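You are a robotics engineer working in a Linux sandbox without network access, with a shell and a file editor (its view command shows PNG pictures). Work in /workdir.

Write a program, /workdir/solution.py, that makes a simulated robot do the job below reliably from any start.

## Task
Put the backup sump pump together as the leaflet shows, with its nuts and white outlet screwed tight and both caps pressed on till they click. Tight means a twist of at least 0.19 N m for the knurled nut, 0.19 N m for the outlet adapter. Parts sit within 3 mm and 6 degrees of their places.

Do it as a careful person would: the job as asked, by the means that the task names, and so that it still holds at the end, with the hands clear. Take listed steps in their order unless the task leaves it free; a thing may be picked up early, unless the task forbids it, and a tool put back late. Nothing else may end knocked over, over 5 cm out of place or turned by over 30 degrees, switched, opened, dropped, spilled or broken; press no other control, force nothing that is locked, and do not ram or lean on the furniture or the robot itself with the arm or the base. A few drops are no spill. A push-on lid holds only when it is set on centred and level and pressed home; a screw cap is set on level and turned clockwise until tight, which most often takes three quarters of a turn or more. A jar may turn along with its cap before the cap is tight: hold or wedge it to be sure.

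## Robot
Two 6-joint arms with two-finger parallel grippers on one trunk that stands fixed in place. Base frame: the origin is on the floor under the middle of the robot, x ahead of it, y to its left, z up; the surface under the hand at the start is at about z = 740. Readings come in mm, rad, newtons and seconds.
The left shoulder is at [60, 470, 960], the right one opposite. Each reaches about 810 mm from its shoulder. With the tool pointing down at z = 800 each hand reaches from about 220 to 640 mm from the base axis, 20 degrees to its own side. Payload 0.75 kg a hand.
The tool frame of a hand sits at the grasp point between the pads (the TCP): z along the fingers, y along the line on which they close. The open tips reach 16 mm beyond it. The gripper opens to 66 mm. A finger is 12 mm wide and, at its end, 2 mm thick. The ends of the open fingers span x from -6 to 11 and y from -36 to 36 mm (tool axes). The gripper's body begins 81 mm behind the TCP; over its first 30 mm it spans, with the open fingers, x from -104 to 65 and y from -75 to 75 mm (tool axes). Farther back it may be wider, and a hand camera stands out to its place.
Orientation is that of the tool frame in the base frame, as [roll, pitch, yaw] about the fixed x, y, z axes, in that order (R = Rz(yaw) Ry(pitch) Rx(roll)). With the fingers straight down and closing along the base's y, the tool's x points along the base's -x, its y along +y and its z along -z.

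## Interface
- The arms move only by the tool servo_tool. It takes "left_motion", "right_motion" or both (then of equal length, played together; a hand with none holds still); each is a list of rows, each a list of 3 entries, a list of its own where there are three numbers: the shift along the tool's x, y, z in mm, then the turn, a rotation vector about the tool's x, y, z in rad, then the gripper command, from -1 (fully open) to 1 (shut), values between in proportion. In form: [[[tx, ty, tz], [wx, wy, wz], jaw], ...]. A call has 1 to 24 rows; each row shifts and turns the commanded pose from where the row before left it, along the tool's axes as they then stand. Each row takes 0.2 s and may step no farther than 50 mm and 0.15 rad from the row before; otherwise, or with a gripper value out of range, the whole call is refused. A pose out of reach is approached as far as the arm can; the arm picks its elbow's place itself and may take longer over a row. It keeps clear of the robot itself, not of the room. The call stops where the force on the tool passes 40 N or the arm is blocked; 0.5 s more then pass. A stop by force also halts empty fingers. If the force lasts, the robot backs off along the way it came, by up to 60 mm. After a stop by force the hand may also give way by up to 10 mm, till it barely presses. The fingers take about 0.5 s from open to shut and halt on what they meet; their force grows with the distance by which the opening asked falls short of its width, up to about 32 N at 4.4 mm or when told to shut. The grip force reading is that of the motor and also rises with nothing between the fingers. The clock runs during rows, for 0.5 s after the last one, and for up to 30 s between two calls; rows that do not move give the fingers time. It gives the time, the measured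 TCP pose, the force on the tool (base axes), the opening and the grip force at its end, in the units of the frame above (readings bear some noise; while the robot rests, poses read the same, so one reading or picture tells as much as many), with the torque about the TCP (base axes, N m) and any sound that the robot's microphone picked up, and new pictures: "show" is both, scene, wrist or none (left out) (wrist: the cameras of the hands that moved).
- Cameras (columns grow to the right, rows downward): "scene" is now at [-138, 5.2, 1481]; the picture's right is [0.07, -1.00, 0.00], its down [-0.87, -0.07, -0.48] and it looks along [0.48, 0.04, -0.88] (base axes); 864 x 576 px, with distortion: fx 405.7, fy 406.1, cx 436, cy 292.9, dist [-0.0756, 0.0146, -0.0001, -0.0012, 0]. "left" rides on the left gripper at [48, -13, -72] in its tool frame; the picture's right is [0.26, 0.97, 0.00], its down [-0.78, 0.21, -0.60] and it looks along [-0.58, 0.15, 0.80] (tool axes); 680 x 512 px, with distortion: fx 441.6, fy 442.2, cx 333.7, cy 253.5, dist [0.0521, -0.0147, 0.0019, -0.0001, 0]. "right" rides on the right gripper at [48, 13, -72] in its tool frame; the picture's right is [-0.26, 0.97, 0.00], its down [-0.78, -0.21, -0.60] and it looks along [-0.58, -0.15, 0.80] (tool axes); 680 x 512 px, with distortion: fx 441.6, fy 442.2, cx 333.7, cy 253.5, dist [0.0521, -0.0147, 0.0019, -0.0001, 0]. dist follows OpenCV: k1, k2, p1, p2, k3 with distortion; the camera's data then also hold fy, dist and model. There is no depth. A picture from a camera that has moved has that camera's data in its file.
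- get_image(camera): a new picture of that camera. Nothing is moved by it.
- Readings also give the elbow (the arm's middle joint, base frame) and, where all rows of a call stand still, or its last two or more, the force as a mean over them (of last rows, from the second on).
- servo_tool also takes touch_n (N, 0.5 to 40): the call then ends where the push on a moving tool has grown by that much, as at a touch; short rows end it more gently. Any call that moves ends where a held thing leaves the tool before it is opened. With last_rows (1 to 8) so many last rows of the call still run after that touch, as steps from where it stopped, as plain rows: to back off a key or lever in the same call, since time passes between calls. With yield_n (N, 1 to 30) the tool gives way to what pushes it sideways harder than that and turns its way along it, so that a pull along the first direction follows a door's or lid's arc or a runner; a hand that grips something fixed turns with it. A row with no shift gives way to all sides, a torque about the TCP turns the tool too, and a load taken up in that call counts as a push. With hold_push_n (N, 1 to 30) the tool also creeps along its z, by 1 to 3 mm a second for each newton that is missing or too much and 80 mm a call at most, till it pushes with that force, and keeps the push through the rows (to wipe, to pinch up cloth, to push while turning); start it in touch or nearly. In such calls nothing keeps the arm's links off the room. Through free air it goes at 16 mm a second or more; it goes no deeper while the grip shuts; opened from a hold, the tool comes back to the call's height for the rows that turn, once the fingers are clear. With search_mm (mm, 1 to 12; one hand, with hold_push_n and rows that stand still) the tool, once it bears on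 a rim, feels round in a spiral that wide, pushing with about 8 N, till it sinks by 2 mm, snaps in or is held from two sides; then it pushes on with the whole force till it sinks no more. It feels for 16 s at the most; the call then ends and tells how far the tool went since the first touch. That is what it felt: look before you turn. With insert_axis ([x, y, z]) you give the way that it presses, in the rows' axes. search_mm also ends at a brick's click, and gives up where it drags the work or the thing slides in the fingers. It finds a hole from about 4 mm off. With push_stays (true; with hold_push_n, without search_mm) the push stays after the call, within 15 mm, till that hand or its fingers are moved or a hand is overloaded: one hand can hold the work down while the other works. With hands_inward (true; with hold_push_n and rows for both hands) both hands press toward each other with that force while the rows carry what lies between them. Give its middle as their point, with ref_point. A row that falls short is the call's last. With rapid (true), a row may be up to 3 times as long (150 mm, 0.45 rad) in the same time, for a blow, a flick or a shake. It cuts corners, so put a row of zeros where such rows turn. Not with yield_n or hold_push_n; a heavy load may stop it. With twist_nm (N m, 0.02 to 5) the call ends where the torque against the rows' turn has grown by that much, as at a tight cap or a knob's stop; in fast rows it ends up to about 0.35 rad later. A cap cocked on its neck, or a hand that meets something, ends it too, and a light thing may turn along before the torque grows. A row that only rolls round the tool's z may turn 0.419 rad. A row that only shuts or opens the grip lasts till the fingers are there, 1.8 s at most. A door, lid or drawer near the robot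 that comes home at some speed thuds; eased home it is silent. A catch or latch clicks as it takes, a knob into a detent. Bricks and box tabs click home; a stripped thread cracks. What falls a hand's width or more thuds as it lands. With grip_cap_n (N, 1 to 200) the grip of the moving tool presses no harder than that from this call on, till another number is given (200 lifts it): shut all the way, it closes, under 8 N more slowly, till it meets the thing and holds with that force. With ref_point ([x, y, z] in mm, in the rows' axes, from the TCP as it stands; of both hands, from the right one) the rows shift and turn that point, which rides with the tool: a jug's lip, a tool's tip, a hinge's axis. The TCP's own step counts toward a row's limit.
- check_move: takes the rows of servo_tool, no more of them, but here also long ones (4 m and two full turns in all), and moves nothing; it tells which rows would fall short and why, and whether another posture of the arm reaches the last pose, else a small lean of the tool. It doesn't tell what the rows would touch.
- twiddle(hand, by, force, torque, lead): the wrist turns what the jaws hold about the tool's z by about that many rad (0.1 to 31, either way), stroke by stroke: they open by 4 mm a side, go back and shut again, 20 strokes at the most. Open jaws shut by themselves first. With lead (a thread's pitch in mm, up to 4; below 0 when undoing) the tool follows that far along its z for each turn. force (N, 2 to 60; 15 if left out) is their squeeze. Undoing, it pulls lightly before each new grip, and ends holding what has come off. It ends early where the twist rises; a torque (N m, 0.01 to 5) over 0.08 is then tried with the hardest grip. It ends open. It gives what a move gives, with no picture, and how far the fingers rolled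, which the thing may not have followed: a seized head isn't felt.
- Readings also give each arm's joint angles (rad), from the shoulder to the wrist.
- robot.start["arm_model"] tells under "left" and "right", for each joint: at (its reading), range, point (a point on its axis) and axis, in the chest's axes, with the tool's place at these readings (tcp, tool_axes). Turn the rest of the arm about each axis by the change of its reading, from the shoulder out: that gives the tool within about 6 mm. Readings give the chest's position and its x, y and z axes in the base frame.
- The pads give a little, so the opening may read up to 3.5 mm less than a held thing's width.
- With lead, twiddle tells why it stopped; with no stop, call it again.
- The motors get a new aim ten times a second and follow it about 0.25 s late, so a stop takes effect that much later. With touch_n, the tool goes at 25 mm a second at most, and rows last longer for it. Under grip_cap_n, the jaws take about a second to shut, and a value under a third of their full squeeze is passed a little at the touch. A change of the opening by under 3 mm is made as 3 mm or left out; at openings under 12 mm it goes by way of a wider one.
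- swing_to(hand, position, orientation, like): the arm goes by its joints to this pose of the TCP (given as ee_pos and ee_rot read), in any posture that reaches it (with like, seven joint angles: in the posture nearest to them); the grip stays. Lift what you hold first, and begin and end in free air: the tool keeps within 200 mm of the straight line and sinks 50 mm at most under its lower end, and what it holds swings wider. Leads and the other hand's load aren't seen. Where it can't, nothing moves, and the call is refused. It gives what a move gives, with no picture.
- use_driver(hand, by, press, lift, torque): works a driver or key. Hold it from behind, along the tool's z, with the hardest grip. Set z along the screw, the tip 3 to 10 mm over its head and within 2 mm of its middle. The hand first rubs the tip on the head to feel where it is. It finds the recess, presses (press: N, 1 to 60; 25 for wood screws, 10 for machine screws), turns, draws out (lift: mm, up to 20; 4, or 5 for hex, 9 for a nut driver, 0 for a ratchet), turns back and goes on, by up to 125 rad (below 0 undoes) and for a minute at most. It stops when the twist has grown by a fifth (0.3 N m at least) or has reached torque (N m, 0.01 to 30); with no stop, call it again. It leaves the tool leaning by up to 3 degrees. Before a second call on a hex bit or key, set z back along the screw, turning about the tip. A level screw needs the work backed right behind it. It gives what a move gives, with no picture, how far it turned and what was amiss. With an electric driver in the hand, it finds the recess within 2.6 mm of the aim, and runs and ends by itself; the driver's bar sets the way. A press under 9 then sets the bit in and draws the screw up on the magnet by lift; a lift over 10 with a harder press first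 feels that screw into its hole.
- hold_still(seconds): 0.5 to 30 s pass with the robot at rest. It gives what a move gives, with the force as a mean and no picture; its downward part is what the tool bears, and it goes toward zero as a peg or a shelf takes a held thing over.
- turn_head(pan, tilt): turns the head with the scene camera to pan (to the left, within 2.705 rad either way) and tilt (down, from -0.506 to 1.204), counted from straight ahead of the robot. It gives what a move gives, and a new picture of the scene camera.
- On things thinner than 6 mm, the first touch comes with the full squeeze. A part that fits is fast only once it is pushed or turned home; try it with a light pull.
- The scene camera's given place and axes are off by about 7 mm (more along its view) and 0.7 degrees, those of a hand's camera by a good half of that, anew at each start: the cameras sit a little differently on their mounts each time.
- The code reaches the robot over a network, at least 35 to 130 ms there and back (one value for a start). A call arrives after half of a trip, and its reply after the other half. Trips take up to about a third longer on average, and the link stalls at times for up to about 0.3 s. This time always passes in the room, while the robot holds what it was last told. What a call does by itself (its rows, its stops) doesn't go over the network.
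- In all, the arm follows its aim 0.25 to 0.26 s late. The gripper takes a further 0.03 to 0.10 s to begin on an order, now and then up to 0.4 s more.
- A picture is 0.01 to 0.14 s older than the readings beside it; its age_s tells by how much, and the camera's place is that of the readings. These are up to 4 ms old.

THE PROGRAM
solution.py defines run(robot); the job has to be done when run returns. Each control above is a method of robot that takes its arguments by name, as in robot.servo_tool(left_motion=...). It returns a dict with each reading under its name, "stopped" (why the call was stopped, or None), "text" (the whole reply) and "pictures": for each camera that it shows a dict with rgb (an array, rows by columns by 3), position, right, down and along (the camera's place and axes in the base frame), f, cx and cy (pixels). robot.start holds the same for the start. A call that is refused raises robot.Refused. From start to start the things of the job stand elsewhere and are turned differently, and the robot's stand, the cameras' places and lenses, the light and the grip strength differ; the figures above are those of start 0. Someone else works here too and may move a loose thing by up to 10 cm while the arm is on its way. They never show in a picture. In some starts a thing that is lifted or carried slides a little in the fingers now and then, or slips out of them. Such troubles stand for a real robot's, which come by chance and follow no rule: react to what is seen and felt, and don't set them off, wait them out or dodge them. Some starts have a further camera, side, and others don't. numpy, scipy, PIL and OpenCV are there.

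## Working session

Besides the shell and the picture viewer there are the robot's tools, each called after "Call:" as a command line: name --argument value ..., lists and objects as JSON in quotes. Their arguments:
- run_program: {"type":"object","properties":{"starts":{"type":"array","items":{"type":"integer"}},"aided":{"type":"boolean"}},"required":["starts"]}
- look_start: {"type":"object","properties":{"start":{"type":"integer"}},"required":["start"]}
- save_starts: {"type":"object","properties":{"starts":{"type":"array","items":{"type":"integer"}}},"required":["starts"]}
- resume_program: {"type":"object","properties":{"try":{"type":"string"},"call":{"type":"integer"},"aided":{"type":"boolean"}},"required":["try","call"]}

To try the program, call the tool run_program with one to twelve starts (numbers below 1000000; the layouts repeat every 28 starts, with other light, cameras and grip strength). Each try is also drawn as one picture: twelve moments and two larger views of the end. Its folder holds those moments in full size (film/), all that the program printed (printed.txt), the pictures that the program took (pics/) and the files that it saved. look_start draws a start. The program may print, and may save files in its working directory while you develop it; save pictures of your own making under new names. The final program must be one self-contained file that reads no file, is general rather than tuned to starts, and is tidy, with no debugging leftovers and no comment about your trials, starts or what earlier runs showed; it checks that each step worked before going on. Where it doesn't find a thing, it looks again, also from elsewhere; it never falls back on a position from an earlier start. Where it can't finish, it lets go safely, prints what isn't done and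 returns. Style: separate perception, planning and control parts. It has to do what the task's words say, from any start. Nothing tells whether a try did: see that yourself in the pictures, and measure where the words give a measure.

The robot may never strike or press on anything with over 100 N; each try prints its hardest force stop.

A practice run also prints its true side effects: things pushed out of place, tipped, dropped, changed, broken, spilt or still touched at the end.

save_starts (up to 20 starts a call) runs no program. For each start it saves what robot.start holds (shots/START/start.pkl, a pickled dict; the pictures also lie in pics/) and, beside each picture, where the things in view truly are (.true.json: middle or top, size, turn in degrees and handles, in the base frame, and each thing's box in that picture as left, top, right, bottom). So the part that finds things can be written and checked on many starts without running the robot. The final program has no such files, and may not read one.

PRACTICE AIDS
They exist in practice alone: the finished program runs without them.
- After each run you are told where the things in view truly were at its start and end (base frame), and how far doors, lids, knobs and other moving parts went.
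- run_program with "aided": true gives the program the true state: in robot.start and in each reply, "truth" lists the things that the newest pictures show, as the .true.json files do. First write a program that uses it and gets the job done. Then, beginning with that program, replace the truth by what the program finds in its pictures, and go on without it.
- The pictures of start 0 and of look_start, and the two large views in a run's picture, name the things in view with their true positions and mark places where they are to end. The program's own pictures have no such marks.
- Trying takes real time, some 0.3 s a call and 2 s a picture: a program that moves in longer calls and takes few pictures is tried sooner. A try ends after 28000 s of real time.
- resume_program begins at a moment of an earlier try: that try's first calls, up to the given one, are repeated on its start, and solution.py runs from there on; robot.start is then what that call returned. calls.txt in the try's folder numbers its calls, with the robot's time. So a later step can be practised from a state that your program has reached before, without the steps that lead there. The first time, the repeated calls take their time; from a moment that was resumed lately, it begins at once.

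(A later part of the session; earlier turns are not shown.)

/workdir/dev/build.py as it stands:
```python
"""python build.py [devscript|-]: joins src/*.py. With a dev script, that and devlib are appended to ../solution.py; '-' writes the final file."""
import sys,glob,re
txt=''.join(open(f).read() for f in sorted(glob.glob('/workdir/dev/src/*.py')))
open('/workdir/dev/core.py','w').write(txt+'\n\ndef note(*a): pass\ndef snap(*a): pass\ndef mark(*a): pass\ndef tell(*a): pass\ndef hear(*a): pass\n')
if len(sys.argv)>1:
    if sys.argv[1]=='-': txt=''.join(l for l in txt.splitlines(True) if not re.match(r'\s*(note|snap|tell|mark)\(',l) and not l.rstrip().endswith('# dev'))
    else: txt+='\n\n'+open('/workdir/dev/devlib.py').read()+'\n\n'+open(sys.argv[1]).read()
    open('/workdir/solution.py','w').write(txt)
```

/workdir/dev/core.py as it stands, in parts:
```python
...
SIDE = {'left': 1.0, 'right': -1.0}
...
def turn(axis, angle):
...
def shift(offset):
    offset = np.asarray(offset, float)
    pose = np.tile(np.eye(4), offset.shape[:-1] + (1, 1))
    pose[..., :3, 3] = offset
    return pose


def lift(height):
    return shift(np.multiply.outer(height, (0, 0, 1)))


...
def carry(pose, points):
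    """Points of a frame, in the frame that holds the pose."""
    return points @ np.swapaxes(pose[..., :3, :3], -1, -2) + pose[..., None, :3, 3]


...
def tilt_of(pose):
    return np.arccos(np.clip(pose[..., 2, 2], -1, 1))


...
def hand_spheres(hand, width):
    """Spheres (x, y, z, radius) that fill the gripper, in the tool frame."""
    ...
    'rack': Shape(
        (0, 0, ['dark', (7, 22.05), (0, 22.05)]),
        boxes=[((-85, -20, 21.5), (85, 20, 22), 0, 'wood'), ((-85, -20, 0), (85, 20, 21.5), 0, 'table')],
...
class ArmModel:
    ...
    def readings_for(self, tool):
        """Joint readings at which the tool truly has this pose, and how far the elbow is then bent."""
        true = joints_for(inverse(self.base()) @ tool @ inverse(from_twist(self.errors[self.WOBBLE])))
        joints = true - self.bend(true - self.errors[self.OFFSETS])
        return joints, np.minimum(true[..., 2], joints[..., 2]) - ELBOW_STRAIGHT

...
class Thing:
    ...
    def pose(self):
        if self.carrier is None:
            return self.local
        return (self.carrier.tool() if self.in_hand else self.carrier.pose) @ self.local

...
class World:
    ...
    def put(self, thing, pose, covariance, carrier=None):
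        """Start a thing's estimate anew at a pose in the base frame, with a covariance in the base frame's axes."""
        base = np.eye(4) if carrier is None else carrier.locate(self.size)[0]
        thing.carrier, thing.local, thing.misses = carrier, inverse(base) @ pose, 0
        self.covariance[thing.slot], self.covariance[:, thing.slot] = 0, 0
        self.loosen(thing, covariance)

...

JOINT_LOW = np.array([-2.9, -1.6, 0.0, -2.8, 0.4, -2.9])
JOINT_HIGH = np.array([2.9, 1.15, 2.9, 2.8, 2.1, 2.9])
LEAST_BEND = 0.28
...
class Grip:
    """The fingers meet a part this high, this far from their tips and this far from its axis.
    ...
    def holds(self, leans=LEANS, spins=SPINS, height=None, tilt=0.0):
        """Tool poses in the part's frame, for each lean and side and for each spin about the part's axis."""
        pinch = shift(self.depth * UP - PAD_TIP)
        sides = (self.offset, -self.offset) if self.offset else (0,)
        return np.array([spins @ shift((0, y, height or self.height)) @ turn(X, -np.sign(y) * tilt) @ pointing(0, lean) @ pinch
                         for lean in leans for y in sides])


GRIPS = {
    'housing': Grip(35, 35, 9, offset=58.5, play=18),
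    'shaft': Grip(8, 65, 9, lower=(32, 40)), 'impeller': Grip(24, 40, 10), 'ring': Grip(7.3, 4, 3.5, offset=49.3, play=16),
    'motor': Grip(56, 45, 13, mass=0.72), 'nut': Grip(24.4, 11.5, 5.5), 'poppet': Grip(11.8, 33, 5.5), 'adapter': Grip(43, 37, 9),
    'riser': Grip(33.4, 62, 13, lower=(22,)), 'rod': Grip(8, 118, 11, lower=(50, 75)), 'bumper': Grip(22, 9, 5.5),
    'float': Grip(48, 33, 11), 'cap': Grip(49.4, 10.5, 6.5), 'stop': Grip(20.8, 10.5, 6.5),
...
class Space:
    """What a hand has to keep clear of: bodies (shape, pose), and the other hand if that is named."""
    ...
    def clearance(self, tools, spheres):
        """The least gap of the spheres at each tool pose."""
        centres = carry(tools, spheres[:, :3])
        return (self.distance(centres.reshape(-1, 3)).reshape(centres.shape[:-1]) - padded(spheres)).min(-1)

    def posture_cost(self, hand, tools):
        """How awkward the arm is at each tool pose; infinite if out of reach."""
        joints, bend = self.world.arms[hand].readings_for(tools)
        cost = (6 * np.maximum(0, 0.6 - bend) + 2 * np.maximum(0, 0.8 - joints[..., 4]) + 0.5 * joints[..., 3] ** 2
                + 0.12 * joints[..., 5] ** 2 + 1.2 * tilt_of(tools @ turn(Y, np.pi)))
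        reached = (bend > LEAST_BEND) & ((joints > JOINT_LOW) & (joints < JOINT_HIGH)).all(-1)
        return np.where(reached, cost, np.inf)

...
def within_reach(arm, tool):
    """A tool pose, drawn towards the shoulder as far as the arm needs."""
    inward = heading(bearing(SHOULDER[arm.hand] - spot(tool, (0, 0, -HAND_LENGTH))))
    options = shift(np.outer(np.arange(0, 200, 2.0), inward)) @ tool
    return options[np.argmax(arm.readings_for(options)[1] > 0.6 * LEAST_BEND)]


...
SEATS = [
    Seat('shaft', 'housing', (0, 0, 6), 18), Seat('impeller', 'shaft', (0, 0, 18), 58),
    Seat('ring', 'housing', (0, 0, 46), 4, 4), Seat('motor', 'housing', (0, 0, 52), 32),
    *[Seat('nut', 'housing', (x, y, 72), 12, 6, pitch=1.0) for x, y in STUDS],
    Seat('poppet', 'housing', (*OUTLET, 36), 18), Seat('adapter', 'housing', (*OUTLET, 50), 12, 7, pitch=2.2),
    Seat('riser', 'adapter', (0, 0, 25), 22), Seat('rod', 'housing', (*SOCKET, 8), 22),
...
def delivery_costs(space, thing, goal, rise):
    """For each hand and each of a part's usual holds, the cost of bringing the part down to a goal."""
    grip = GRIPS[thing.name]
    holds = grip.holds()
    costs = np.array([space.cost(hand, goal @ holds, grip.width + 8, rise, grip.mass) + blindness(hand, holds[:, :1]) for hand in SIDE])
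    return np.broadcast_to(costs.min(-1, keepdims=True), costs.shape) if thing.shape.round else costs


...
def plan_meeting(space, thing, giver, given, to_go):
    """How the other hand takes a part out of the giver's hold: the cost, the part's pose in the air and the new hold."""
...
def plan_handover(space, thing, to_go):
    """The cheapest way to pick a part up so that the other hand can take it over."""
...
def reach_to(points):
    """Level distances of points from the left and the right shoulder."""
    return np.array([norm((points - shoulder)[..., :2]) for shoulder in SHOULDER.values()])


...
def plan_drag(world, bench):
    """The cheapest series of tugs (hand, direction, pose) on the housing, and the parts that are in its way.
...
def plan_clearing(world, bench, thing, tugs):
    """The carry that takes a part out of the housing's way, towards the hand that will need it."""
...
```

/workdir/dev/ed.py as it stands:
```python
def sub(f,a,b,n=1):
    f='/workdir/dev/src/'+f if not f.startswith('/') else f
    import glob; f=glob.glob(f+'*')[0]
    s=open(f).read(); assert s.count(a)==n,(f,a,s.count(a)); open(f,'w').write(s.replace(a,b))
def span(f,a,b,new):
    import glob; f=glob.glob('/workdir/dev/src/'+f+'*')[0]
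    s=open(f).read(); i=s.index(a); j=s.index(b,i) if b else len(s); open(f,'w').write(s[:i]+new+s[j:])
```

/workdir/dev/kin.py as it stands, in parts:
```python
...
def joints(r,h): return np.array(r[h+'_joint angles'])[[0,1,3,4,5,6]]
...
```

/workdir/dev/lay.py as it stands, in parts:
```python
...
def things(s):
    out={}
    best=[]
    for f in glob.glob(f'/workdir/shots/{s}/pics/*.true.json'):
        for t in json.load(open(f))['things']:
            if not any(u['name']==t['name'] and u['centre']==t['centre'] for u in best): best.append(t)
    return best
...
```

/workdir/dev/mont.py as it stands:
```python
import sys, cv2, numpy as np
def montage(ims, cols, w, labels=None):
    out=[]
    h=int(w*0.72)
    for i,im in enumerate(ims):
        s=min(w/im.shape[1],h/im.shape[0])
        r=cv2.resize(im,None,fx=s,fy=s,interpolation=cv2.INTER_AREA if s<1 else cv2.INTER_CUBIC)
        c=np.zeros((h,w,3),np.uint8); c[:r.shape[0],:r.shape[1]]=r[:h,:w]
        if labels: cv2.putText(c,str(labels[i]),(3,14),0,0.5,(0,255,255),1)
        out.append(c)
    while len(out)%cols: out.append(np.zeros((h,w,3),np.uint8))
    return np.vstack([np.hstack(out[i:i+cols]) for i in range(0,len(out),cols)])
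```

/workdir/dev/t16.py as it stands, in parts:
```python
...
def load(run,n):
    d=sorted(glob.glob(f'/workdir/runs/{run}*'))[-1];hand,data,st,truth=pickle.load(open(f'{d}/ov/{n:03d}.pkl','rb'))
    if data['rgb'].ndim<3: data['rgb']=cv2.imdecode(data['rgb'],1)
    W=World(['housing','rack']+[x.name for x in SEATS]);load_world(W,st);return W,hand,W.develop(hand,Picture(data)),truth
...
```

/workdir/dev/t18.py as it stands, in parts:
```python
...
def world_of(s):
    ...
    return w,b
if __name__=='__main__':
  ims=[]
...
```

View /workdir/view/a.png

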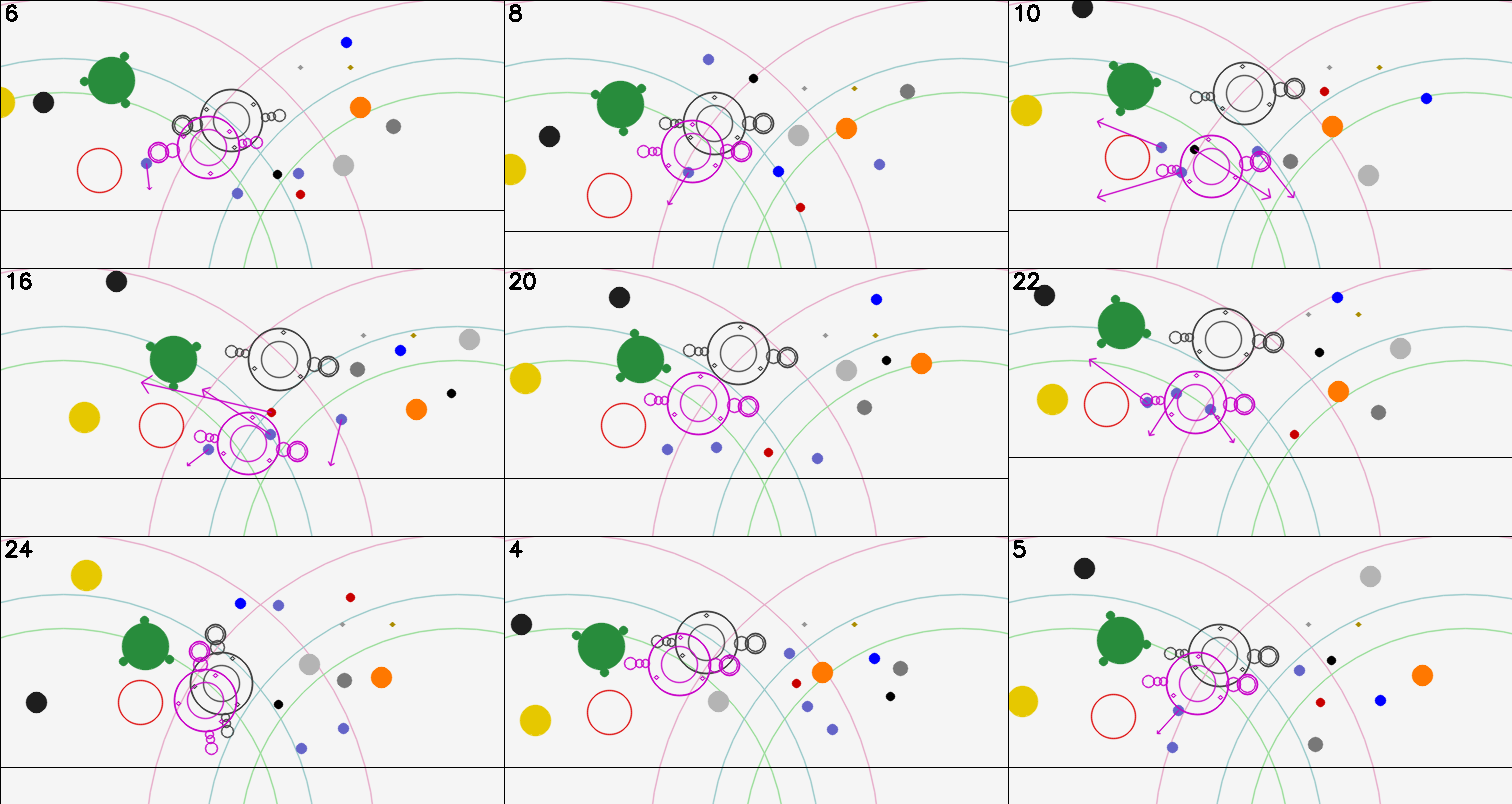

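View /workdir/start0/pics/000_scene.png

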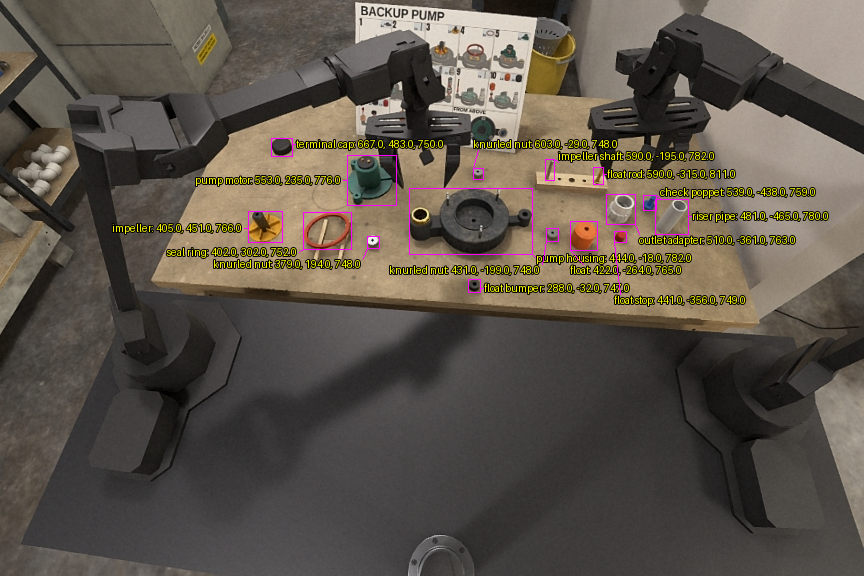

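```bash
cd /workdir/dev; cat > t22.py <<'E'
from t18 import *
def upto(s,name,nth=0):
    w,b=world_of(s);H=w['housing']
    for k in range(20):
        tugs,blockers=plan_drag(w,b)
        if not tugs: break
        if blockers: leg=plan_clearing(w,b,blockers[0],tugs);w.put(blockers[0],leg.site,np.eye(6));continue
        w.put(H,tugs[0][2],np.eye(6))
    for seat,th in zip(SEATS,w.things[2:]):
        site=w[seat.base].pose@shift(seat.place)
        if seat.name==name:
            if nth==0: return w,b,seat,th,site
            nth-=1
        w.put(th,site,np.eye(6),w[seat.base])
if __name__=='__main__':
  for s,name in((6,'poppet'),(20,'poppet'),(22,'poppet'),(8,'bumper'),(24,'nut'),(10,'cap'),(16,'cap'),(8,'shaft'),(22,'shaft'),(4,'shaft')):
    w,b,seat,th,site=upto(s,name);sp=Space(w,b);g=GRIPS[name];holds=g.holds()
    print('==',s,name,th.place,'reach',reach_to(th.place),'site',site[:3,3],reach_to(site[:3,3]))
    for h in SIDE:
        tools=th.pose@holds;pc=np.maximum(sp.posture_cost(h,tools),sp.posture_cost(h,lift(40)@tools));gap=sp.clearance(tools,hand_spheres(h,g.opening))
        print(' ',h,'n reach',np.isfinite(pc).sum(1),'best gap',np.where(np.isfinite(pc),gap,-99).max(1))
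    print('  to_go',delivery_costs(sp,th,site@lift(seat.release),seat.entry+25-seat.release).min(-1))
E
OMP_NUM_THREADS=1 python t22.py; python - <<'E'
import pickle
d=pickle.load(open('/workdir/shots/0/start.pkl','rb'))
for j in d['arm_model']['left']['joints'] if 'joints' in d['arm_model']['left'] else [d['arm_model']['left']]: print(j)
E
```

```text
== 6 poppet [ 698. -206.  740.] reach [929.53 690.46] site [437.42 242.09 776.  ] [440.89 805.92]
  left n reach [0 0 0 0 0 0 0 0 0 0 0] best gap [-99. -99. -99. -99. -99. -99. -99. -99. -99. -99. -99.]
  right n reach [0 0 0 0 3 4 2 2 0 1 3] best gap [-99.   -99.   -99.   -99.   -19.04 -12.97 -10.69  -2.71 -99.   -20.54 -10.74]
  to_go [[1.74 2.22 2.69 3.06 3.37 3.59 3.85 4.17 2.16 2.5  3.06]
 [ inf  inf  inf  inf  inf  inf  inf  inf  inf  inf  inf]]
== 20 poppet [ 726. -266.  740.] reach [992.6  696.54] site [470.27  38.72 776.  ] [595.25 653.54]
  left n reach [0 0 0 0 0 0 0 0 0 0 0] best gap [-99. -99. -99. -99. -99. -99. -99. -99. -99. -99. -99.]
  right n reach [0 0 0 0 2 4 2 2 0 0 3] best gap [-99.   -99.   -99.   -99.   -14.67 -19.22 -14.9   -7.04 -99.   -99.   -14.95]
  to_go [[ inf 2.05 2.28 2.72 3.07 3.4  3.75 4.17 2.63 2.94 3.53]
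 [ inf  inf 3.63 2.48 2.86 3.23 3.68 4.14  inf 3.2  3.65]]
== 22 poppet [ 730. -165.  740.] reach [923.11 736.16] site [473.92  56.55 776.  ] [585.04 669.76]
  left n reach [0 0 0 0 0 0 0 0 0 0 0] best gap [-99. -99. -99. -99. -99. -99. -99. -99. -99. -99. -99.]
  right n reach [0 0 0 0 0 0 0 0 0 0 0] best gap [-99. -99. -99. -99. -99. -99. -99. -99. -99. -99. -99.]
  to_go [[3.22 2.05 2.29 2.73 3.11 3.42 3.78 4.2  2.56 2.91 3.52]
 [ inf  inf  inf 2.75 2.82 3.17 3.66 4.11  inf 3.3  3.7 ]]
== 8 bumper [613.  25. 740.] reach [709.81 742.18] site [438.98 287.93 770.  ] [420.44 847.4 ]
  left n reach [0 0 0 0 0 0 0 0 0 0 0] best gap [-99. -99. -99. -99. -99. -99. -99. -99. -99. -99. -99.]
  right n reach [0 0 0 0 0 0 0 0 0 0 0] best gap [-99. -99. -99. -99. -99. -99. -99. -99. -99. -99. -99.]
  to_go [[ inf  inf 2.59 1.72 2.06 2.31 2.5  2.64 2.48  inf 1.63]
 [ inf  inf  inf  inf  inf  inf  inf  inf  inf  inf  inf]]
== 24 nut [635. -44. 740.] reach [771.25 715.61] site [401.07 194.8  812.  ] [438.25 747.19]
  left n reach [0 0 0 0 0 0 0 0 0 0 0] best gap [-99. -99. -99. -99. -99. -99. -99. -99. -99. -99. -99.]
  right n reach [0 0 0 0 0 0 0 0 0 0 0] best gap [-99. -99. -99. -99. -99. -99. -99. -99. -99. -99. -99.]
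  to_go [[0.01 0.29 0.74 1.1  1.45 1.69 1.88 2.04 0.38 0.78 1.16]
 [ inf  inf  inf  inf  inf  inf  inf  inf  inf  inf  inf]]
== 10 cap [781. 443. 740.] reach [ 721.51 1163.36] site [404.48 136.56 854.  ] [479.42 697.56]
  left n reach [0 0 0 0 0 0 0 0 0 0 0] best gap [-99. -99. -99. -99. -99. -99. -99. -99. -99. -99. -99.]
  right n reach [0 0 0 0 0 0 0 0 0 0 0] best gap [-99. -99. -99. -99. -99. -99. -99. -99. -99. -99. -99.]
  to_go [[0.24 0.66 1.13 1.63 2.03 2.37 2.56 2.68 0.85 1.43 1.97]
 [ inf  inf  inf  inf 2.75 1.86 2.39 2.77  inf  inf 2.67]]
== 16 cap [769. 342. 740.] reach [ 720.46 1077.97] site [381.72  28.   854.  ] [546.68 592.88]
  left n reach [0 0 0 0 0 0 0 0 0 0 0] best gap [-99. -99. -99. -99. -99. -99. -99. -99. -99. -99. -99.]
  right n reach [0 0 0 0 0 0 0 0 0 0 0] best gap [-99. -99. -99. -99. -99. -99. -99. -99. -99. -99. -99.]
  to_go [[0.23 0.65 1.   1.53 1.9  2.29 2.51 2.68 1.13 1.69 2.16]
 [ inf 0.66 1.   1.36 1.77 2.2  2.49 2.72 1.39 1.82 2.29]]
== 8 shaft [590. -95. 744.] reach [774.68 649.25] site [438.98 171.93 746.  ] [482.15 745.45]
  left n reach [0 0 0 0 0 0 0 0 0 0 0] best gap [-99. -99. -99. -99. -99. -99. -99. -99. -99. -99. -99.]
  right n reach [0 0 4 7 8 6 5 5 0 7 6] best gap [-99.   -99.     9.62   9.55   9.56   9.64   9.79   9.84 -99.     9.6    9.77]
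  to_go [[0.   0.24 0.95 1.79 2.47 3.06 3.6  4.1  0.32 0.7  1.3 ]
 [ inf  inf  inf  inf  inf  inf  inf  inf  inf  inf  inf]]
== 22 shaft [690. -95. 744.] reach [846.24 733.16] site [480.09 174.39 746.  ] [513.68 769.23]
  left n reach [0 0 0 0 0 0 0 0 0 0 0] best gap [-99. -99. -99. -99. -99. -99. -99. -99. -99. -99. -99.]
  right n reach [0 0 0 0 0 0 2 1 0 0 0] best gap [-99.   -99.   -99.   -99.   -99.   -99.     9.79   9.84 -99.   -99.   -99.  ]
  to_go [[0.   0.21 0.88 1.71 2.41 3.02 3.56 4.04 0.31 0.81 1.3 ]
 [ inf  inf  inf  inf  inf  inf  inf  inf  inf  inf  inf]]
== 4 shaft [590. -95. 744.] reach [774.68 649.25] site [493.97 202.02 746.  ] [510.04 799.96]
  left n reach [0 0 0 0 0 0 0 0 0 0 0] best gap [-99. -99. -99. -99. -99. -99. -99. -99. -99. -99. -99.]
  right n reach [0 0 4 7 8 6 5 5 0 7 6] best gap [-99.   -99.     9.62   9.55   9.56   9.64   9.79   9.84 -99.     9.6    9.77]
  to_go [[0.   0.21 0.88 1.72 2.42 3.02 3.57 4.04 0.31 0.8  1.29]
 [ inf  inf  inf  inf  inf  inf  inf  inf  inf  inf  inf]]
{'at': [0.94771, 0.47909, 0.0, 1.11998, 0.00227, 1.5591, 0.94213], 'range': [[-3.05433, 3.05433], [-1.81514, 1.22173], [0.0, 0.0], [0.03491, 3.10669], [-3.05433, 3.05433], [-1.8326, 2.19911], [-3.05433, 3.05433]], 'point': [[60.0, 470.0, -48.1], [60.0, 470.0, 0.0], [60.0, 470.0, 0.0], [171.5, 314.8, 238.8], [288.2, 152.4, 233.1], [346.5, 71.2, 230.3], [345.3, 72.5, 125.6]], 'axis': [[0.0, 0.0, -1.0], [0.8121, 0.5835, 0.0], [0.0, 0.0, 0.0], [0.8121, 0.5835, 0.0], [-0.5833, 0.8118, 0.0283], [0.8121, 0.5835, -0.0023], [0.0115, -0.0122, 0.9999]], 'slides': [False, False, False, False, False, False, False], 'tcp': [344.3, 73.7, 30.6], 'tool_axes': [[-0.9999, 0.0048, 0.0108], [0.005, 0.9999, 0.0121], [-0.0108, 0.0122, -0.9999]]}
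```

```bash
cd /workdir/dev; cat ov.py; ls /workdir/runs | tail -22; W=160 ./lg 038_start0 | grep -E "=====|pic" | head -40
```

```text
"""python ov.py run n1 n2 ... [-w width] : montage of overlay pictures to view/a.png"""
import sys,glob,cv2
from mont import montage
a=sys.argv[1:];w=None;cols=None
if '-w' in a: i=a.index('-w');w=int(a[i+1]);del a[i:i+2]
d=sorted(glob.glob(f'/workdir/runs/{a[0]}*'))[-1];ns=[]
for x in a[1:]:
    if '-' in x: p,q=x.split('-');ns+=range(int(p),int(q)+1)
    else: ns.append(int(x))
ims=[cv2.imread(f'{d}/ov/{n:03d}.jpg') for n in ns];ims=[i for i in ims if i is not None]
cols=1 if len(ims)==1 else 2 if len(ims)<=4 else 3 if len(ims)<=9 else 4
cv2.imwrite('/workdir/view/a.png',montage(ims,cols,w or (680 if cols<3 else 520 if cols==3 else 400)))
020_start3
021_start3
022_start3
023_start0
024_start20
024_start21
025_start21
026_start21
027_start21
028_start21
029_start21
030_start21
031_start21
032_start0
032_start3
033_start0
034_start0
035_start0
036_start3
037_start3
038_start0
039_start3
 279.4 [real 0] ===== motor
 286.7     pic 1 left seen motor nut | miss
 288.5     pic 2 left seen motor nut | miss
 290.8     pic 3 left seen motor nut | miss
 298.9     pic 4 left seen motor | miss
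 312.2     pic 5 left seen motor nut | miss
 313.9     pic 6 left seen motor housing nut | miss
 315.4     pic 7 left seen motor housing nut | miss
 318.5     pic 8 left seen motor housing nut | miss
 320.6     pic 9 left seen motor housing | miss
 323.7     pic 10 left seen motor housing nut nut rack | miss
```

```bash
cd /workdir/dev; W=160 ./lg 039_start3 | grep -E "=====|pic.* rack|meeting" | head -30; W=160 ./lg 032_start3 | grep -E "=====|pic.* rack" | head -60
```

```text
 950.6 [real 806] ===== poppet
 972.0     pic 1 right seen poppet float rack | miss
 973.9     pic 2 right seen poppet rack | miss
 975.5     pic 3 right seen poppet rack | miss
 984.4     pic 5 right seen poppet nut motor rack | miss housing1
1015.5     pic 7 left seen housing motor nut nut rack nut stop rod | miss
1015.5 [real 860] ===== poppet
1034.7     pic 8 right seen housing poppet nut motor rack | miss
1036.5     pic 9 right seen housing poppet nut motor rack | miss
1038.1     pic 10 right seen housing poppet nut motor rack | miss
1040.1     pic 11 right seen housing poppet rack | miss
1041.7     pic 12 right seen housing poppet rack | miss
1044.2     pic 13 right seen housing poppet motor nut rack | miss
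1045.7 [real 893] ===== adapter
1050.4     pic 14 right seen adapter rack rod riser housing | miss
1052.2     pic 15 right seen adapter rack riser housing rod | miss
1057.9     pic 17 right seen adapter rack riser | miss
1065.6     pic 18 right seen adapter housing motor nut rack | miss
1069.2     pic 20 right seen adapter housing motor nut rack | miss poppet1
1130.5 [real 1026] ===== tighten adapter 8
1140.8 [real 1039] ===== riser
1181.1 [real 1109] ===== rod
1193.0     pic 40 right seen bumper rod rack | miss
1194.8     pic 41 right seen rack rod | miss
1198.8     pic 42 right seen rack rod | miss
1201.8     pic 43 right seen rack rod | miss
1201.8   meeting 2.93 (array([371.6,  -3.6, 939.4]), 12.393571511289304, 14.999999999999982)
1265.9 [real 1200] ===== bumper
1281.4     pic 55 right seen bumper rack | miss
1287.7     pic 58 right seen bumper rack | miss
  88.0     pic 16 right seen housing adapter riser poppet bumper nut nut float rack shaft rod stop | miss
  88.0     pic 17 right seen float rod nut poppet rack shaft | miss
  88.0     pic 18 right seen housing poppet rack motor shaft | miss
  88.0     pic 19 right seen housing motor ring cap stop nut rack | miss
  88.0     pic 20 right seen adapter riser float rod rack poppet nut bumper housing shaft | miss
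 131.0 [real 82] ===== shaft
 150.0     pic 25 right seen rack cap shaft housing | miss
 151.8     pic 26 right seen rack cap shaft | miss
 175.7 [real 117] ===== impeller
 211.7     pic 38 left seen impeller housing nut poppet rack | miss
 213.5     pic 39 left seen impeller housing poppet rack | miss
 215.0     pic 40 left seen impeller housing poppet rack | miss
 220.2     pic 41 left seen impeller housing poppet rack | miss
 223.2     pic 42 left seen impeller housing poppet rack | miss
 231.7     pic 43 left seen housing impeller poppet shaft rack | miss
 233.1 [real 170] ===== ring
 266.5 [real 204] ===== motor
 271.4     pic 53 left seen motor housing nut ring rack | miss
 307.6     pic 58 right seen housing ring impeller riser nut nut cap nut rack shaft | miss
 314.4     pic 59 right seen housing ring impeller adapter nut stop nut riser nut cap rack shaft | miss
 314.4 [real 251] ===== motor
 343.1 [real 284] ===== nut
 630.9 [real 765] ===== nut
 671.4 [real 791] ===== nut
 708.7 [real 811] ===== nut
 746.7 [real 833] ===== nut
 784.7 [real 856] ===== nut
```

```bash
cd /workdir/dev; python ov.py 039_start3 40 41 42 43 44 45 46 47 55
```

```text
(no output)
```

View /workdir/view/a.png

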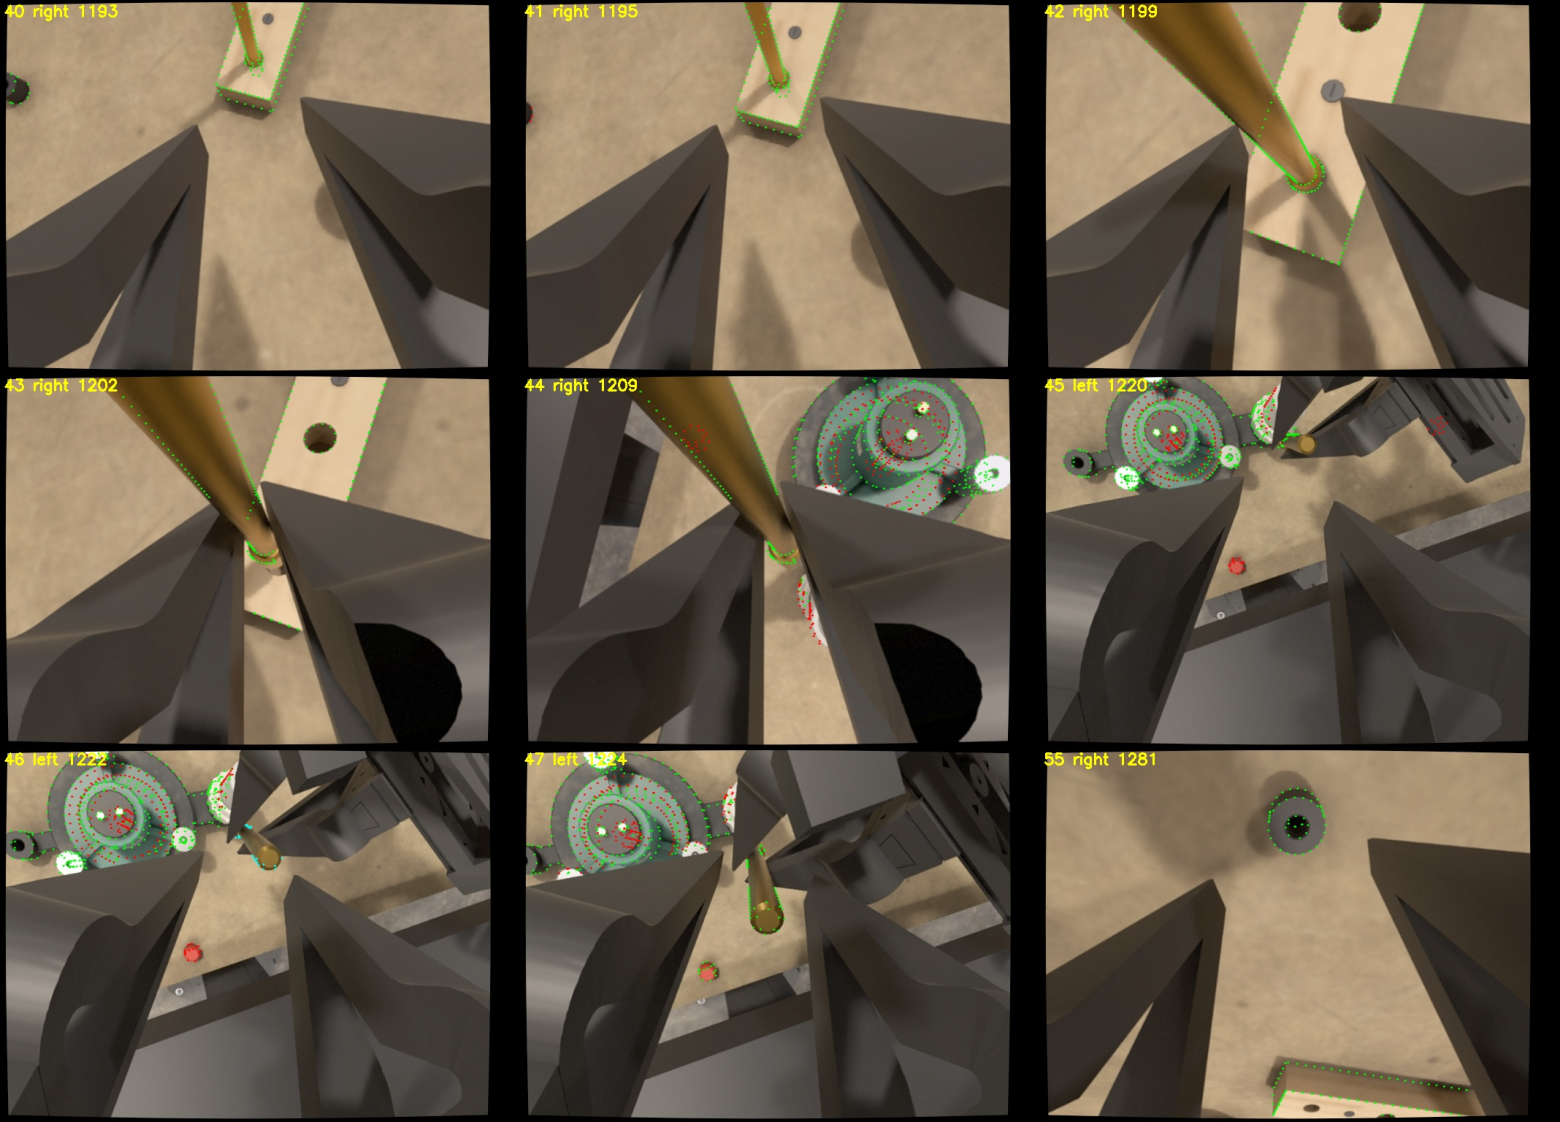

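```bash
cd /workdir/dev; cat t16.py; python ov.py 039_start3 1 2 3 15
```

```text
# calibrate a part's model: free fit (no height prior) against the housing in the saved pictures
from vis import *
import core,glob
exec(open('devlib.py').read().split('def dump_world')[1].split('def mark')[0].join(['def dump_world','']))
def load(run,n):
    d=sorted(glob.glob(f'/workdir/runs/{run}*'))[-1];hand,data,st,truth=pickle.load(open(f'{d}/ov/{n:03d}.pkl','rb'))
    if data['rgb'].ndim<3: data['rgb']=cv2.imdecode(data['rgb'],1)
    W=World(['housing','rack']+[x.name for x in SEATS]);load_world(W,st);return W,hand,W.develop(hand,Picture(data)),truth
if __name__=='__main__':
  for r,h in ((12.3,17),(12.0,17),(11.8,17),(12.0,16.5)):
    SHAPES['nut']=lathe('mirror', (3, 0), (8, 0), (8, 3.9), (r, 3.9), (r, h), 'steel', (3, h), 'dark', (3, 0));o=[]
    for n in (1,4,8,12,16):
        W,hand,pic,T=load('022',n);nut=W.things[6];z=77.7-(n-1)*0.3
        W.put(nut,W['housing'].pose@shift((0,64,z)),spread_of(.3,4,.003,.01),W['housing']);W.observe(hand,pic);o.append(nut.local[:3,3]-(0,64,z))
    print(r,h,*o)
```

View /workdir/view/a.png

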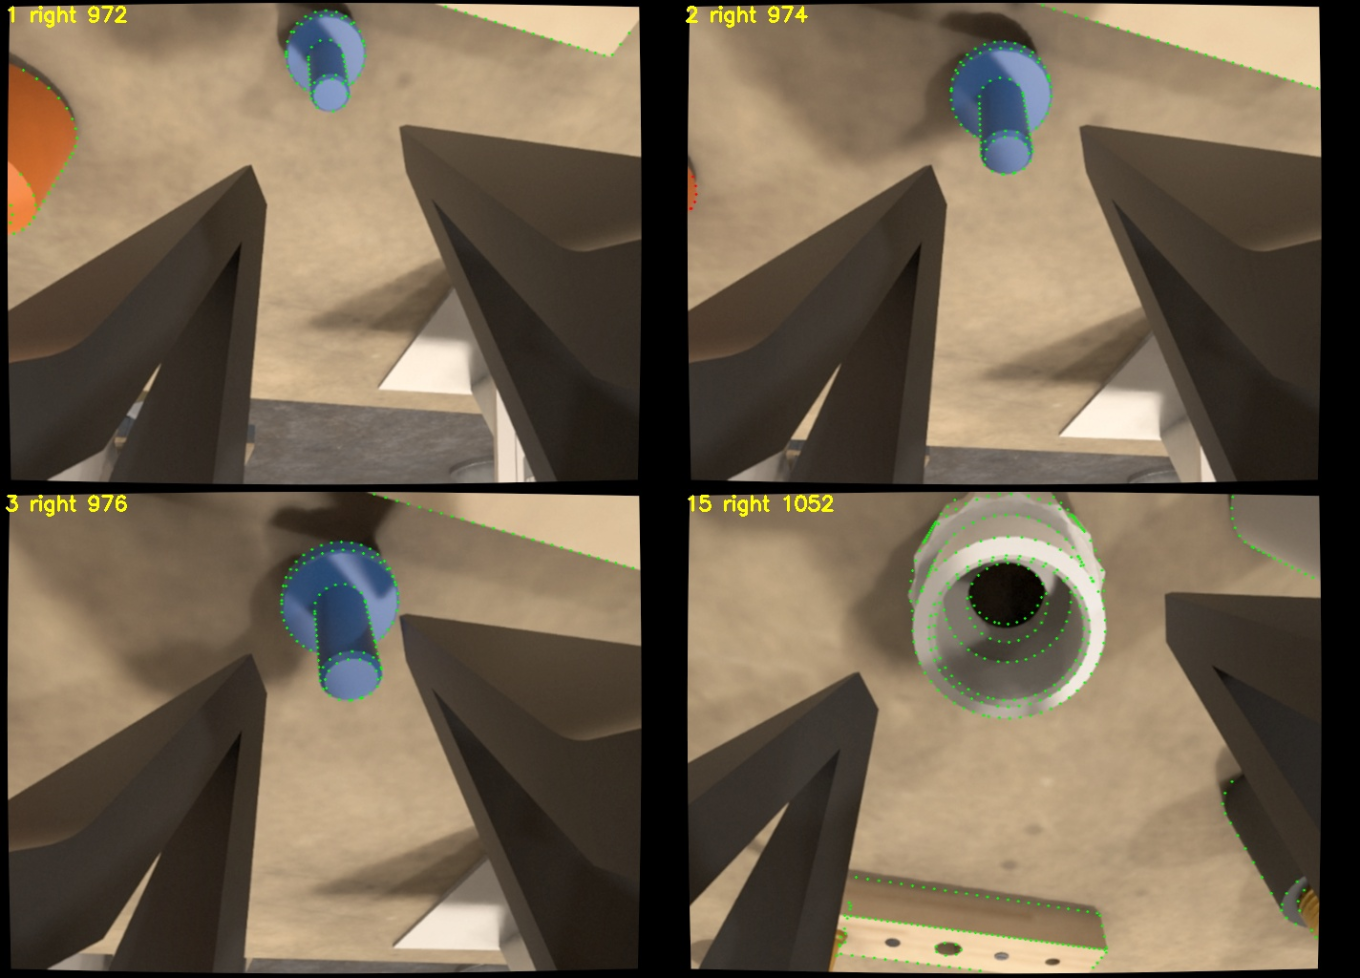

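```bash
cd /workdir/runs; for d in $(ls | head -24); do echo $d $(stat -c '%y' $d/log.txt 2>/dev/null | cut -c12-19) $(ls -tr $d/ov 2>/dev/null | head -1 | xargs -I{} stat -c '%y' $d/ov/{} | cut -c12-19); done; for d in 032_start0 032_start3; do echo $d $(stat -c '%y' $d/log.txt $d/ov/001.jpg| cut -c12-19); done; cat /workdir/dev/dog.py; df -h /workdir | tail -1; du -sh /workdir/runs
```

```text
003_start2
004_start2
005_start0
006_start0
007_start0
008_start18
008_start3
008_start9
009_start0
010_start20
010_start26
011_start0
011_start20
011_start22
012_start18
012_start22
013_start18
013_start3
014_start18
015_start1
015_start11
015_start12
015_start14
015_start16
032_start0 02:29:12 02:25:09
032_start3 02:38:48 02:25:11
"""Development watchdog: ends a try that computes too long between two calls, or lasts too long in all."""
import threading, time, os, sys, traceback, signal
def guard(robot, idle=120, total=2400):
    state={'t':time.time(),'t0':time.time(),'busy':False,'n':0}
    main=threading.current_thread().ident
    class Proxy:
        def count(s): return state['n']
        def __getattr__(s,n):
            a=getattr(robot,n)
            if n in('start','Refused'): return a
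            def f(*x,**k):
                state['busy']=True; state['n']+=1
                try: return a(*x,**k)
                finally: state['t']=time.time(); state['busy']=False
            return f
    def watch():
        while True:
            threading.Event().wait(2)
            now=time.time()
            if (not state['busy'] and now-state['t']>idle) or now-state['t0']>total:
                print('WATCHDOG',now-state['t'],now-state['t0'])
                print(''.join(traceback.format_stack(sys._current_frames()[main]))); sys.stdout.flush()
                os._exit(3)
    threading.Thread(target=watch,daemon=True).start()
    return Proxy()
/dev/vda        252G  3.9G   78G   5% /
2.0G	/workdir/runs
```

```bash
cd /workdir/dev; cp -r src old/src_0520; python - <<'E'
from ed import *
sub('50',"JOINT_LOW = np.array([-2.9, -1.6, 0.0, -2.8, 0.4, -2.9])\nJOINT_HIGH = np.array([2.9, 1.15, 2.9, 2.8, 2.1, 2.9])",
 "JOINT_LOW = np.array([-2.9, -1.6, 0.0, -2.8, 0.22, -2.9])\nJOINT_HIGH = np.array([2.9, 1.2, 2.9, 2.8, 2.1, 2.9])")
sub('50',"""        cost = (6 * np.maximum(0, 0.6 - bend) + 2 * np.maximum(0, 0.8 - joints[..., 4]) + 0.5 * joints[..., 3] ** 2
                + 0.12 * joints[..., 5] ** 2 + 1.2 * tilt_of(tools @ turn(Y, np.pi)))""",
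"""        shoulder, forearm, wrist, roll = (joints[..., i] for i in (1, 3, 4, 5))
        cost = (6 * np.maximum(0, 0.6 - bend) + 50 * np.maximum(0, shoulder - 1.12) + 0.5 * forearm ** 2 + 0.12 * roll ** 2
                + 2 * np.maximum(0, 0.8 - wrist) + 15 * np.maximum(0, 0.42 - wrist) + 1.2 * tilt_of(tools @ turn(Y, np.pi)))""")
sub('50',"""    return options[np.argmax(arm.readings_for(options)[1] > 0.6 * LEAST_BEND)]""",
"""    joints, bend = arm.readings_for(options)
    return options[np.argmax((bend > 0.6 * LEAST_BEND) & (joints[:, 1] < JOINT_HIGH[1] + 0.012))]""")
sub('20',"(0, 0, ['dark', (7, 22.05), (0, 22.05)]),","*[(x, 0, ['dark', (radius, 22.05), (0, 22.05)]) for x, radius in ((-60, 4.5), (0, 7), (60, 4.5))],")
E
python build.py; cat > t23.py <<'E'
from t22 import *
import dataclasses
for s in (4,8,22,20):
  w,b,seat,th,site=upto(s,'shaft');sp=Space(w,b)
  for g in (Grip(8,65,9,lower=(32,40)),Grip(8,68,7,lower=(28,)),Grip(8,68,7,lower=(30,)),Grip(8,69,6,play=18,lower=(27,))):
    GRIPS['shaft']=g;to_go=delivery_costs(sp,th,site,43);leg=plan_handover(sp,th,to_go)
    if np.isinf(leg.cost): print(s,g,'inf');continue
    c,pose,hold=plan_meeting(sp,th,leg.hand,leg.hold,to_go)
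    tk=carry(hold,hand_spheres('left',g.opening)[:,:3]);gv=carry(leg.hold,hand_spheres('right',20)[:,:3])
    gap=(cdist(tk,gv)-hand_spheres('left',20)[:,3:]-hand_spheres('right',20)[:,3]).min()
    print(s,g.height,g.depth,g.lower,'cost %.1f meeting %.1f'%(leg.cost,c),'leans',np.degrees(np.pi-tilt_of(np.array([leg.hold,hold]))),'raw gap %.1f'%gap,'tilt',np.degrees(tilt_of(pose)).round())
E
OMP_NUM_THREADS=1 python t23.py; OMP_NUM_THREADS=1 python t22.py | grep -v to_go | head -60
```

```text
4 65 9 (32, 40) cost 42.0 meeting 32.3 leans [45. 27.] raw gap 2.5 tilt 11.0
4 68 7 (28,) cost 15.0 meeting 4.3 leans [45. 19.] raw gap 7.0 tilt 11.0
4 68 7 (30,) cost 14.6 meeting 4.6 leans [45. 19.] raw gap 6.1 tilt 11.0
4 69 6 (27,) cost 14.8 meeting 4.1 leans [45. 19.] raw gap 7.8 tilt 11.0
8 65 9 (32, 40) cost 43.9 meeting 32.3 leans [45. 27.] raw gap 2.5 tilt 11.0
8 68 7 (28,) cost 17.0 meeting 4.4 leans [45. 19.] raw gap 7.0 tilt 11.0
8 68 7 (30,) cost 16.6 meeting 4.7 leans [45. 19.] raw gap 6.1 tilt 11.0
8 69 6 (27,) cost 16.8 meeting 4.1 leans [45. 15.] raw gap 7.7 tilt 11.0
22 65 9 (32, 40) cost 48.2 meeting 34.2 leans [54. 34.] raw gap 2.0 tilt 0.0
22 68 7 (28,) cost 20.0 meeting 4.9 leans [54. 30.] raw gap 7.0 tilt 20.0
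22 68 7 (30,) cost 19.3 meeting 5.2 leans [54. 30.] raw gap 6.1 tilt 20.0
22 69 6 (27,) cost 19.1 meeting 4.0 leans [54. 30.] raw gap 9.5 tilt 20.0
20 65 9 (32, 40) cost 42.0 meeting 32.2 leans [45. 27.] raw gap 2.5 tilt 11.0
20 68 7 (28,) cost 15.0 meeting 4.3 leans [45. 19.] raw gap 7.0 tilt 11.0
20 68 7 (30,) cost 14.6 meeting 4.6 leans [45. 19.] raw gap 6.1 tilt 11.0
20 69 6 (27,) cost 14.9 meeting 4.1 leans [45. 19.] raw gap 7.8 tilt 11.0
== 6 poppet [ 698. -206.  740.] reach [929.53 690.46] site [437.42 242.09 776.  ] [440.89 805.92]
  left n reach [0 0 0 0 0 0 0 0 0 0 0] best gap [-99. -99. -99. -99. -99. -99. -99. -99. -99. -99. -99.]
  right n reach [0 0 0 0 4 5 5 4 0 2 5] best gap [-99.   -99.   -99.   -99.   -19.04 -12.97  -8.67  -2.71 -99.   -19.63 -10.74]
 [ inf  inf  inf  inf  inf  inf  inf  inf  inf  inf  inf]]
== 20 poppet [ 726. -266.  740.] reach [992.6  696.54] site [470.27  38.72 776.  ] [595.25 653.54]
  left n reach [0 0 0 0 0 0 0 0 0 0 0] best gap [-99. -99. -99. -99. -99. -99. -99. -99. -99. -99. -99.]
  right n reach [0 0 0 0 3 5 4 4 0 2 4] best gap [-99.   -99.   -99.   -99.   -14.67 -18.22 -14.9   -7.04 -99.   -13.77 -14.95]
 [ inf  inf 3.63 2.48 2.86 3.23 3.68 4.14  inf 3.2  3.65]]
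== 22 poppet [ 730. -165.  740.] reach [923.11 736.16] site [473.92  56.55 776.  ] [585.04 669.76]
  left n reach [0 0 0 0 0 0 0 0 0 0 0] best gap [-99. -99. -99. -99. -99. -99. -99. -99. -99. -99. -99.]
  right n reach [0 0 0 0 0 0 2 2 0 0 1] best gap [-99.   -99.   -99.   -99.   -99.   -99.   -10.2   -7.36 -99.   -99.   -10.24]
 [ inf  inf  inf 2.75 2.82 3.17 3.66 4.11  inf 3.3  3.7 ]]
== 8 bumper [613.  25. 740.] reach [709.81 742.18] site [438.98 287.93 770.  ] [420.44 847.4 ]
  left n reach [0 0 0 0 0 2 4 2 0 0 3] best gap [-99.   -99.   -99.   -99.   -99.     4.01   3.98   1.88 -99.   -99.   -19.13]
  right n reach [0 0 0 0 0 0 0 0 0 0 0] best gap [-99. -99. -99. -99. -99. -99. -99. -99. -99. -99. -99.]
 [ inf  inf  inf  inf  inf  inf  inf  inf  inf  inf  inf]]
== 24 nut [635. -44. 740.] reach [771.25 715.61] site [401.07 194.8  812.  ] [438.25 747.19]
  left n reach [0 0 0 0 0 0 0 0 0 0 0] best gap [-99. -99. -99. -99. -99. -99. -99. -99. -99. -99. -99.]
  right n reach [0 0 0 0 0 2 3 2 0 0 3] best gap [-99.   -99.   -99.   -99.   -99.     6.47   6.44   6.49 -99.   -99.    -4.9 ]
 [ inf  inf  inf  inf  inf  inf  inf  inf  inf  inf  inf]]
== 10 cap [781. 443. 740.] reach [ 721.51 1163.36] site [404.48 136.56 854.  ] [479.42 697.56]
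  left n reach [0 0 0 0 0 0 2 2 0 0 1] best gap [-99.   -99.   -99.   -99.   -99.   -99.     4.41   4.54 -99.   -99.     4.38]
  right n reach [0 0 0 0 0 0 0 0 0 0 0] best gap [-99. -99. -99. -99. -99. -99. -99. -99. -99. -99. -99.]
 [ inf  inf  inf  inf 2.75 1.86 2.39 2.77  inf  inf 2.67]]
== 16 cap [769. 342. 740.] reach [ 720.46 1077.97] site [381.72  28.   854.  ] [546.68 592.88]
  left n reach [0 0 0 0 0 0 3 2 0 0 1] best gap [-99.   -99.   -99.   -99.   -99.   -99.     4.41   4.54 -99.   -99.     4.38]
  right n reach [0 0 0 0 0 0 0 0 0 0 0] best gap [-99. -99. -99. -99. -99. -99. -99. -99. -99. -99. -99.]
 [ inf 0.66 1.   1.36 1.77 2.2  2.49 2.72 1.39 1.82 2.29]]
== 8 shaft [590. -95. 744.] reach [774.68 649.25] site [438.98 171.93 746.  ] [482.15 745.45]
  left n reach [0 0 0 0 0 0 0 0 0 0 0] best gap [-99. -99. -99. -99. -99. -99. -99. -99. -99. -99. -99.]
  right n reach [0 0 4 7 8 8 6 6 0 7 7] best gap [-99.   -99.     9.62   9.55   9.56   9.64   9.79   9.84 -99.     9.6    9.77]
 [ inf  inf  inf  inf  inf  inf 7.89 6.57  inf  inf  inf]]
== 22 shaft [690. -95. 744.] reach [846.24 733.16] site [480.09 174.39 746.  ] [513.68 769.23]
  left n reach [0 0 0 0 0 0 0 0 0 0 0] best gap [-99. -99. -99. -99. -99. -99. -99. -99. -99. -99. -99.]
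  right n reach [0 0 0 0 0 0 3 3 0 0 2] best gap [-99.   -99.   -99.   -99.   -99.   -99.     9.79   9.84 -99.   -99.     9.77]
 [ inf  inf  inf  inf  inf  inf  inf  inf  inf  inf  inf]]
== 4 shaft [590. -95. 744.] reach [774.68 649.25] site [493.97 202.02 746.  ] [510.04 799.96]
  left n reach [0 0 0 0 0 0 0 0 0 0 0] best gap [-99. -99. -99. -99. -99. -99. -99. -99. -99. -99. -99.]
  right n reach [0 0 4 7 8 8 6 6 0 7 7] best gap [-99.   -99.     9.62   9.55   9.56   9.64   9.79   9.84 -99.     9.6    9.77]
 [ inf  inf  inf  inf  inf  inf  inf  inf  inf  inf  inf]]
```

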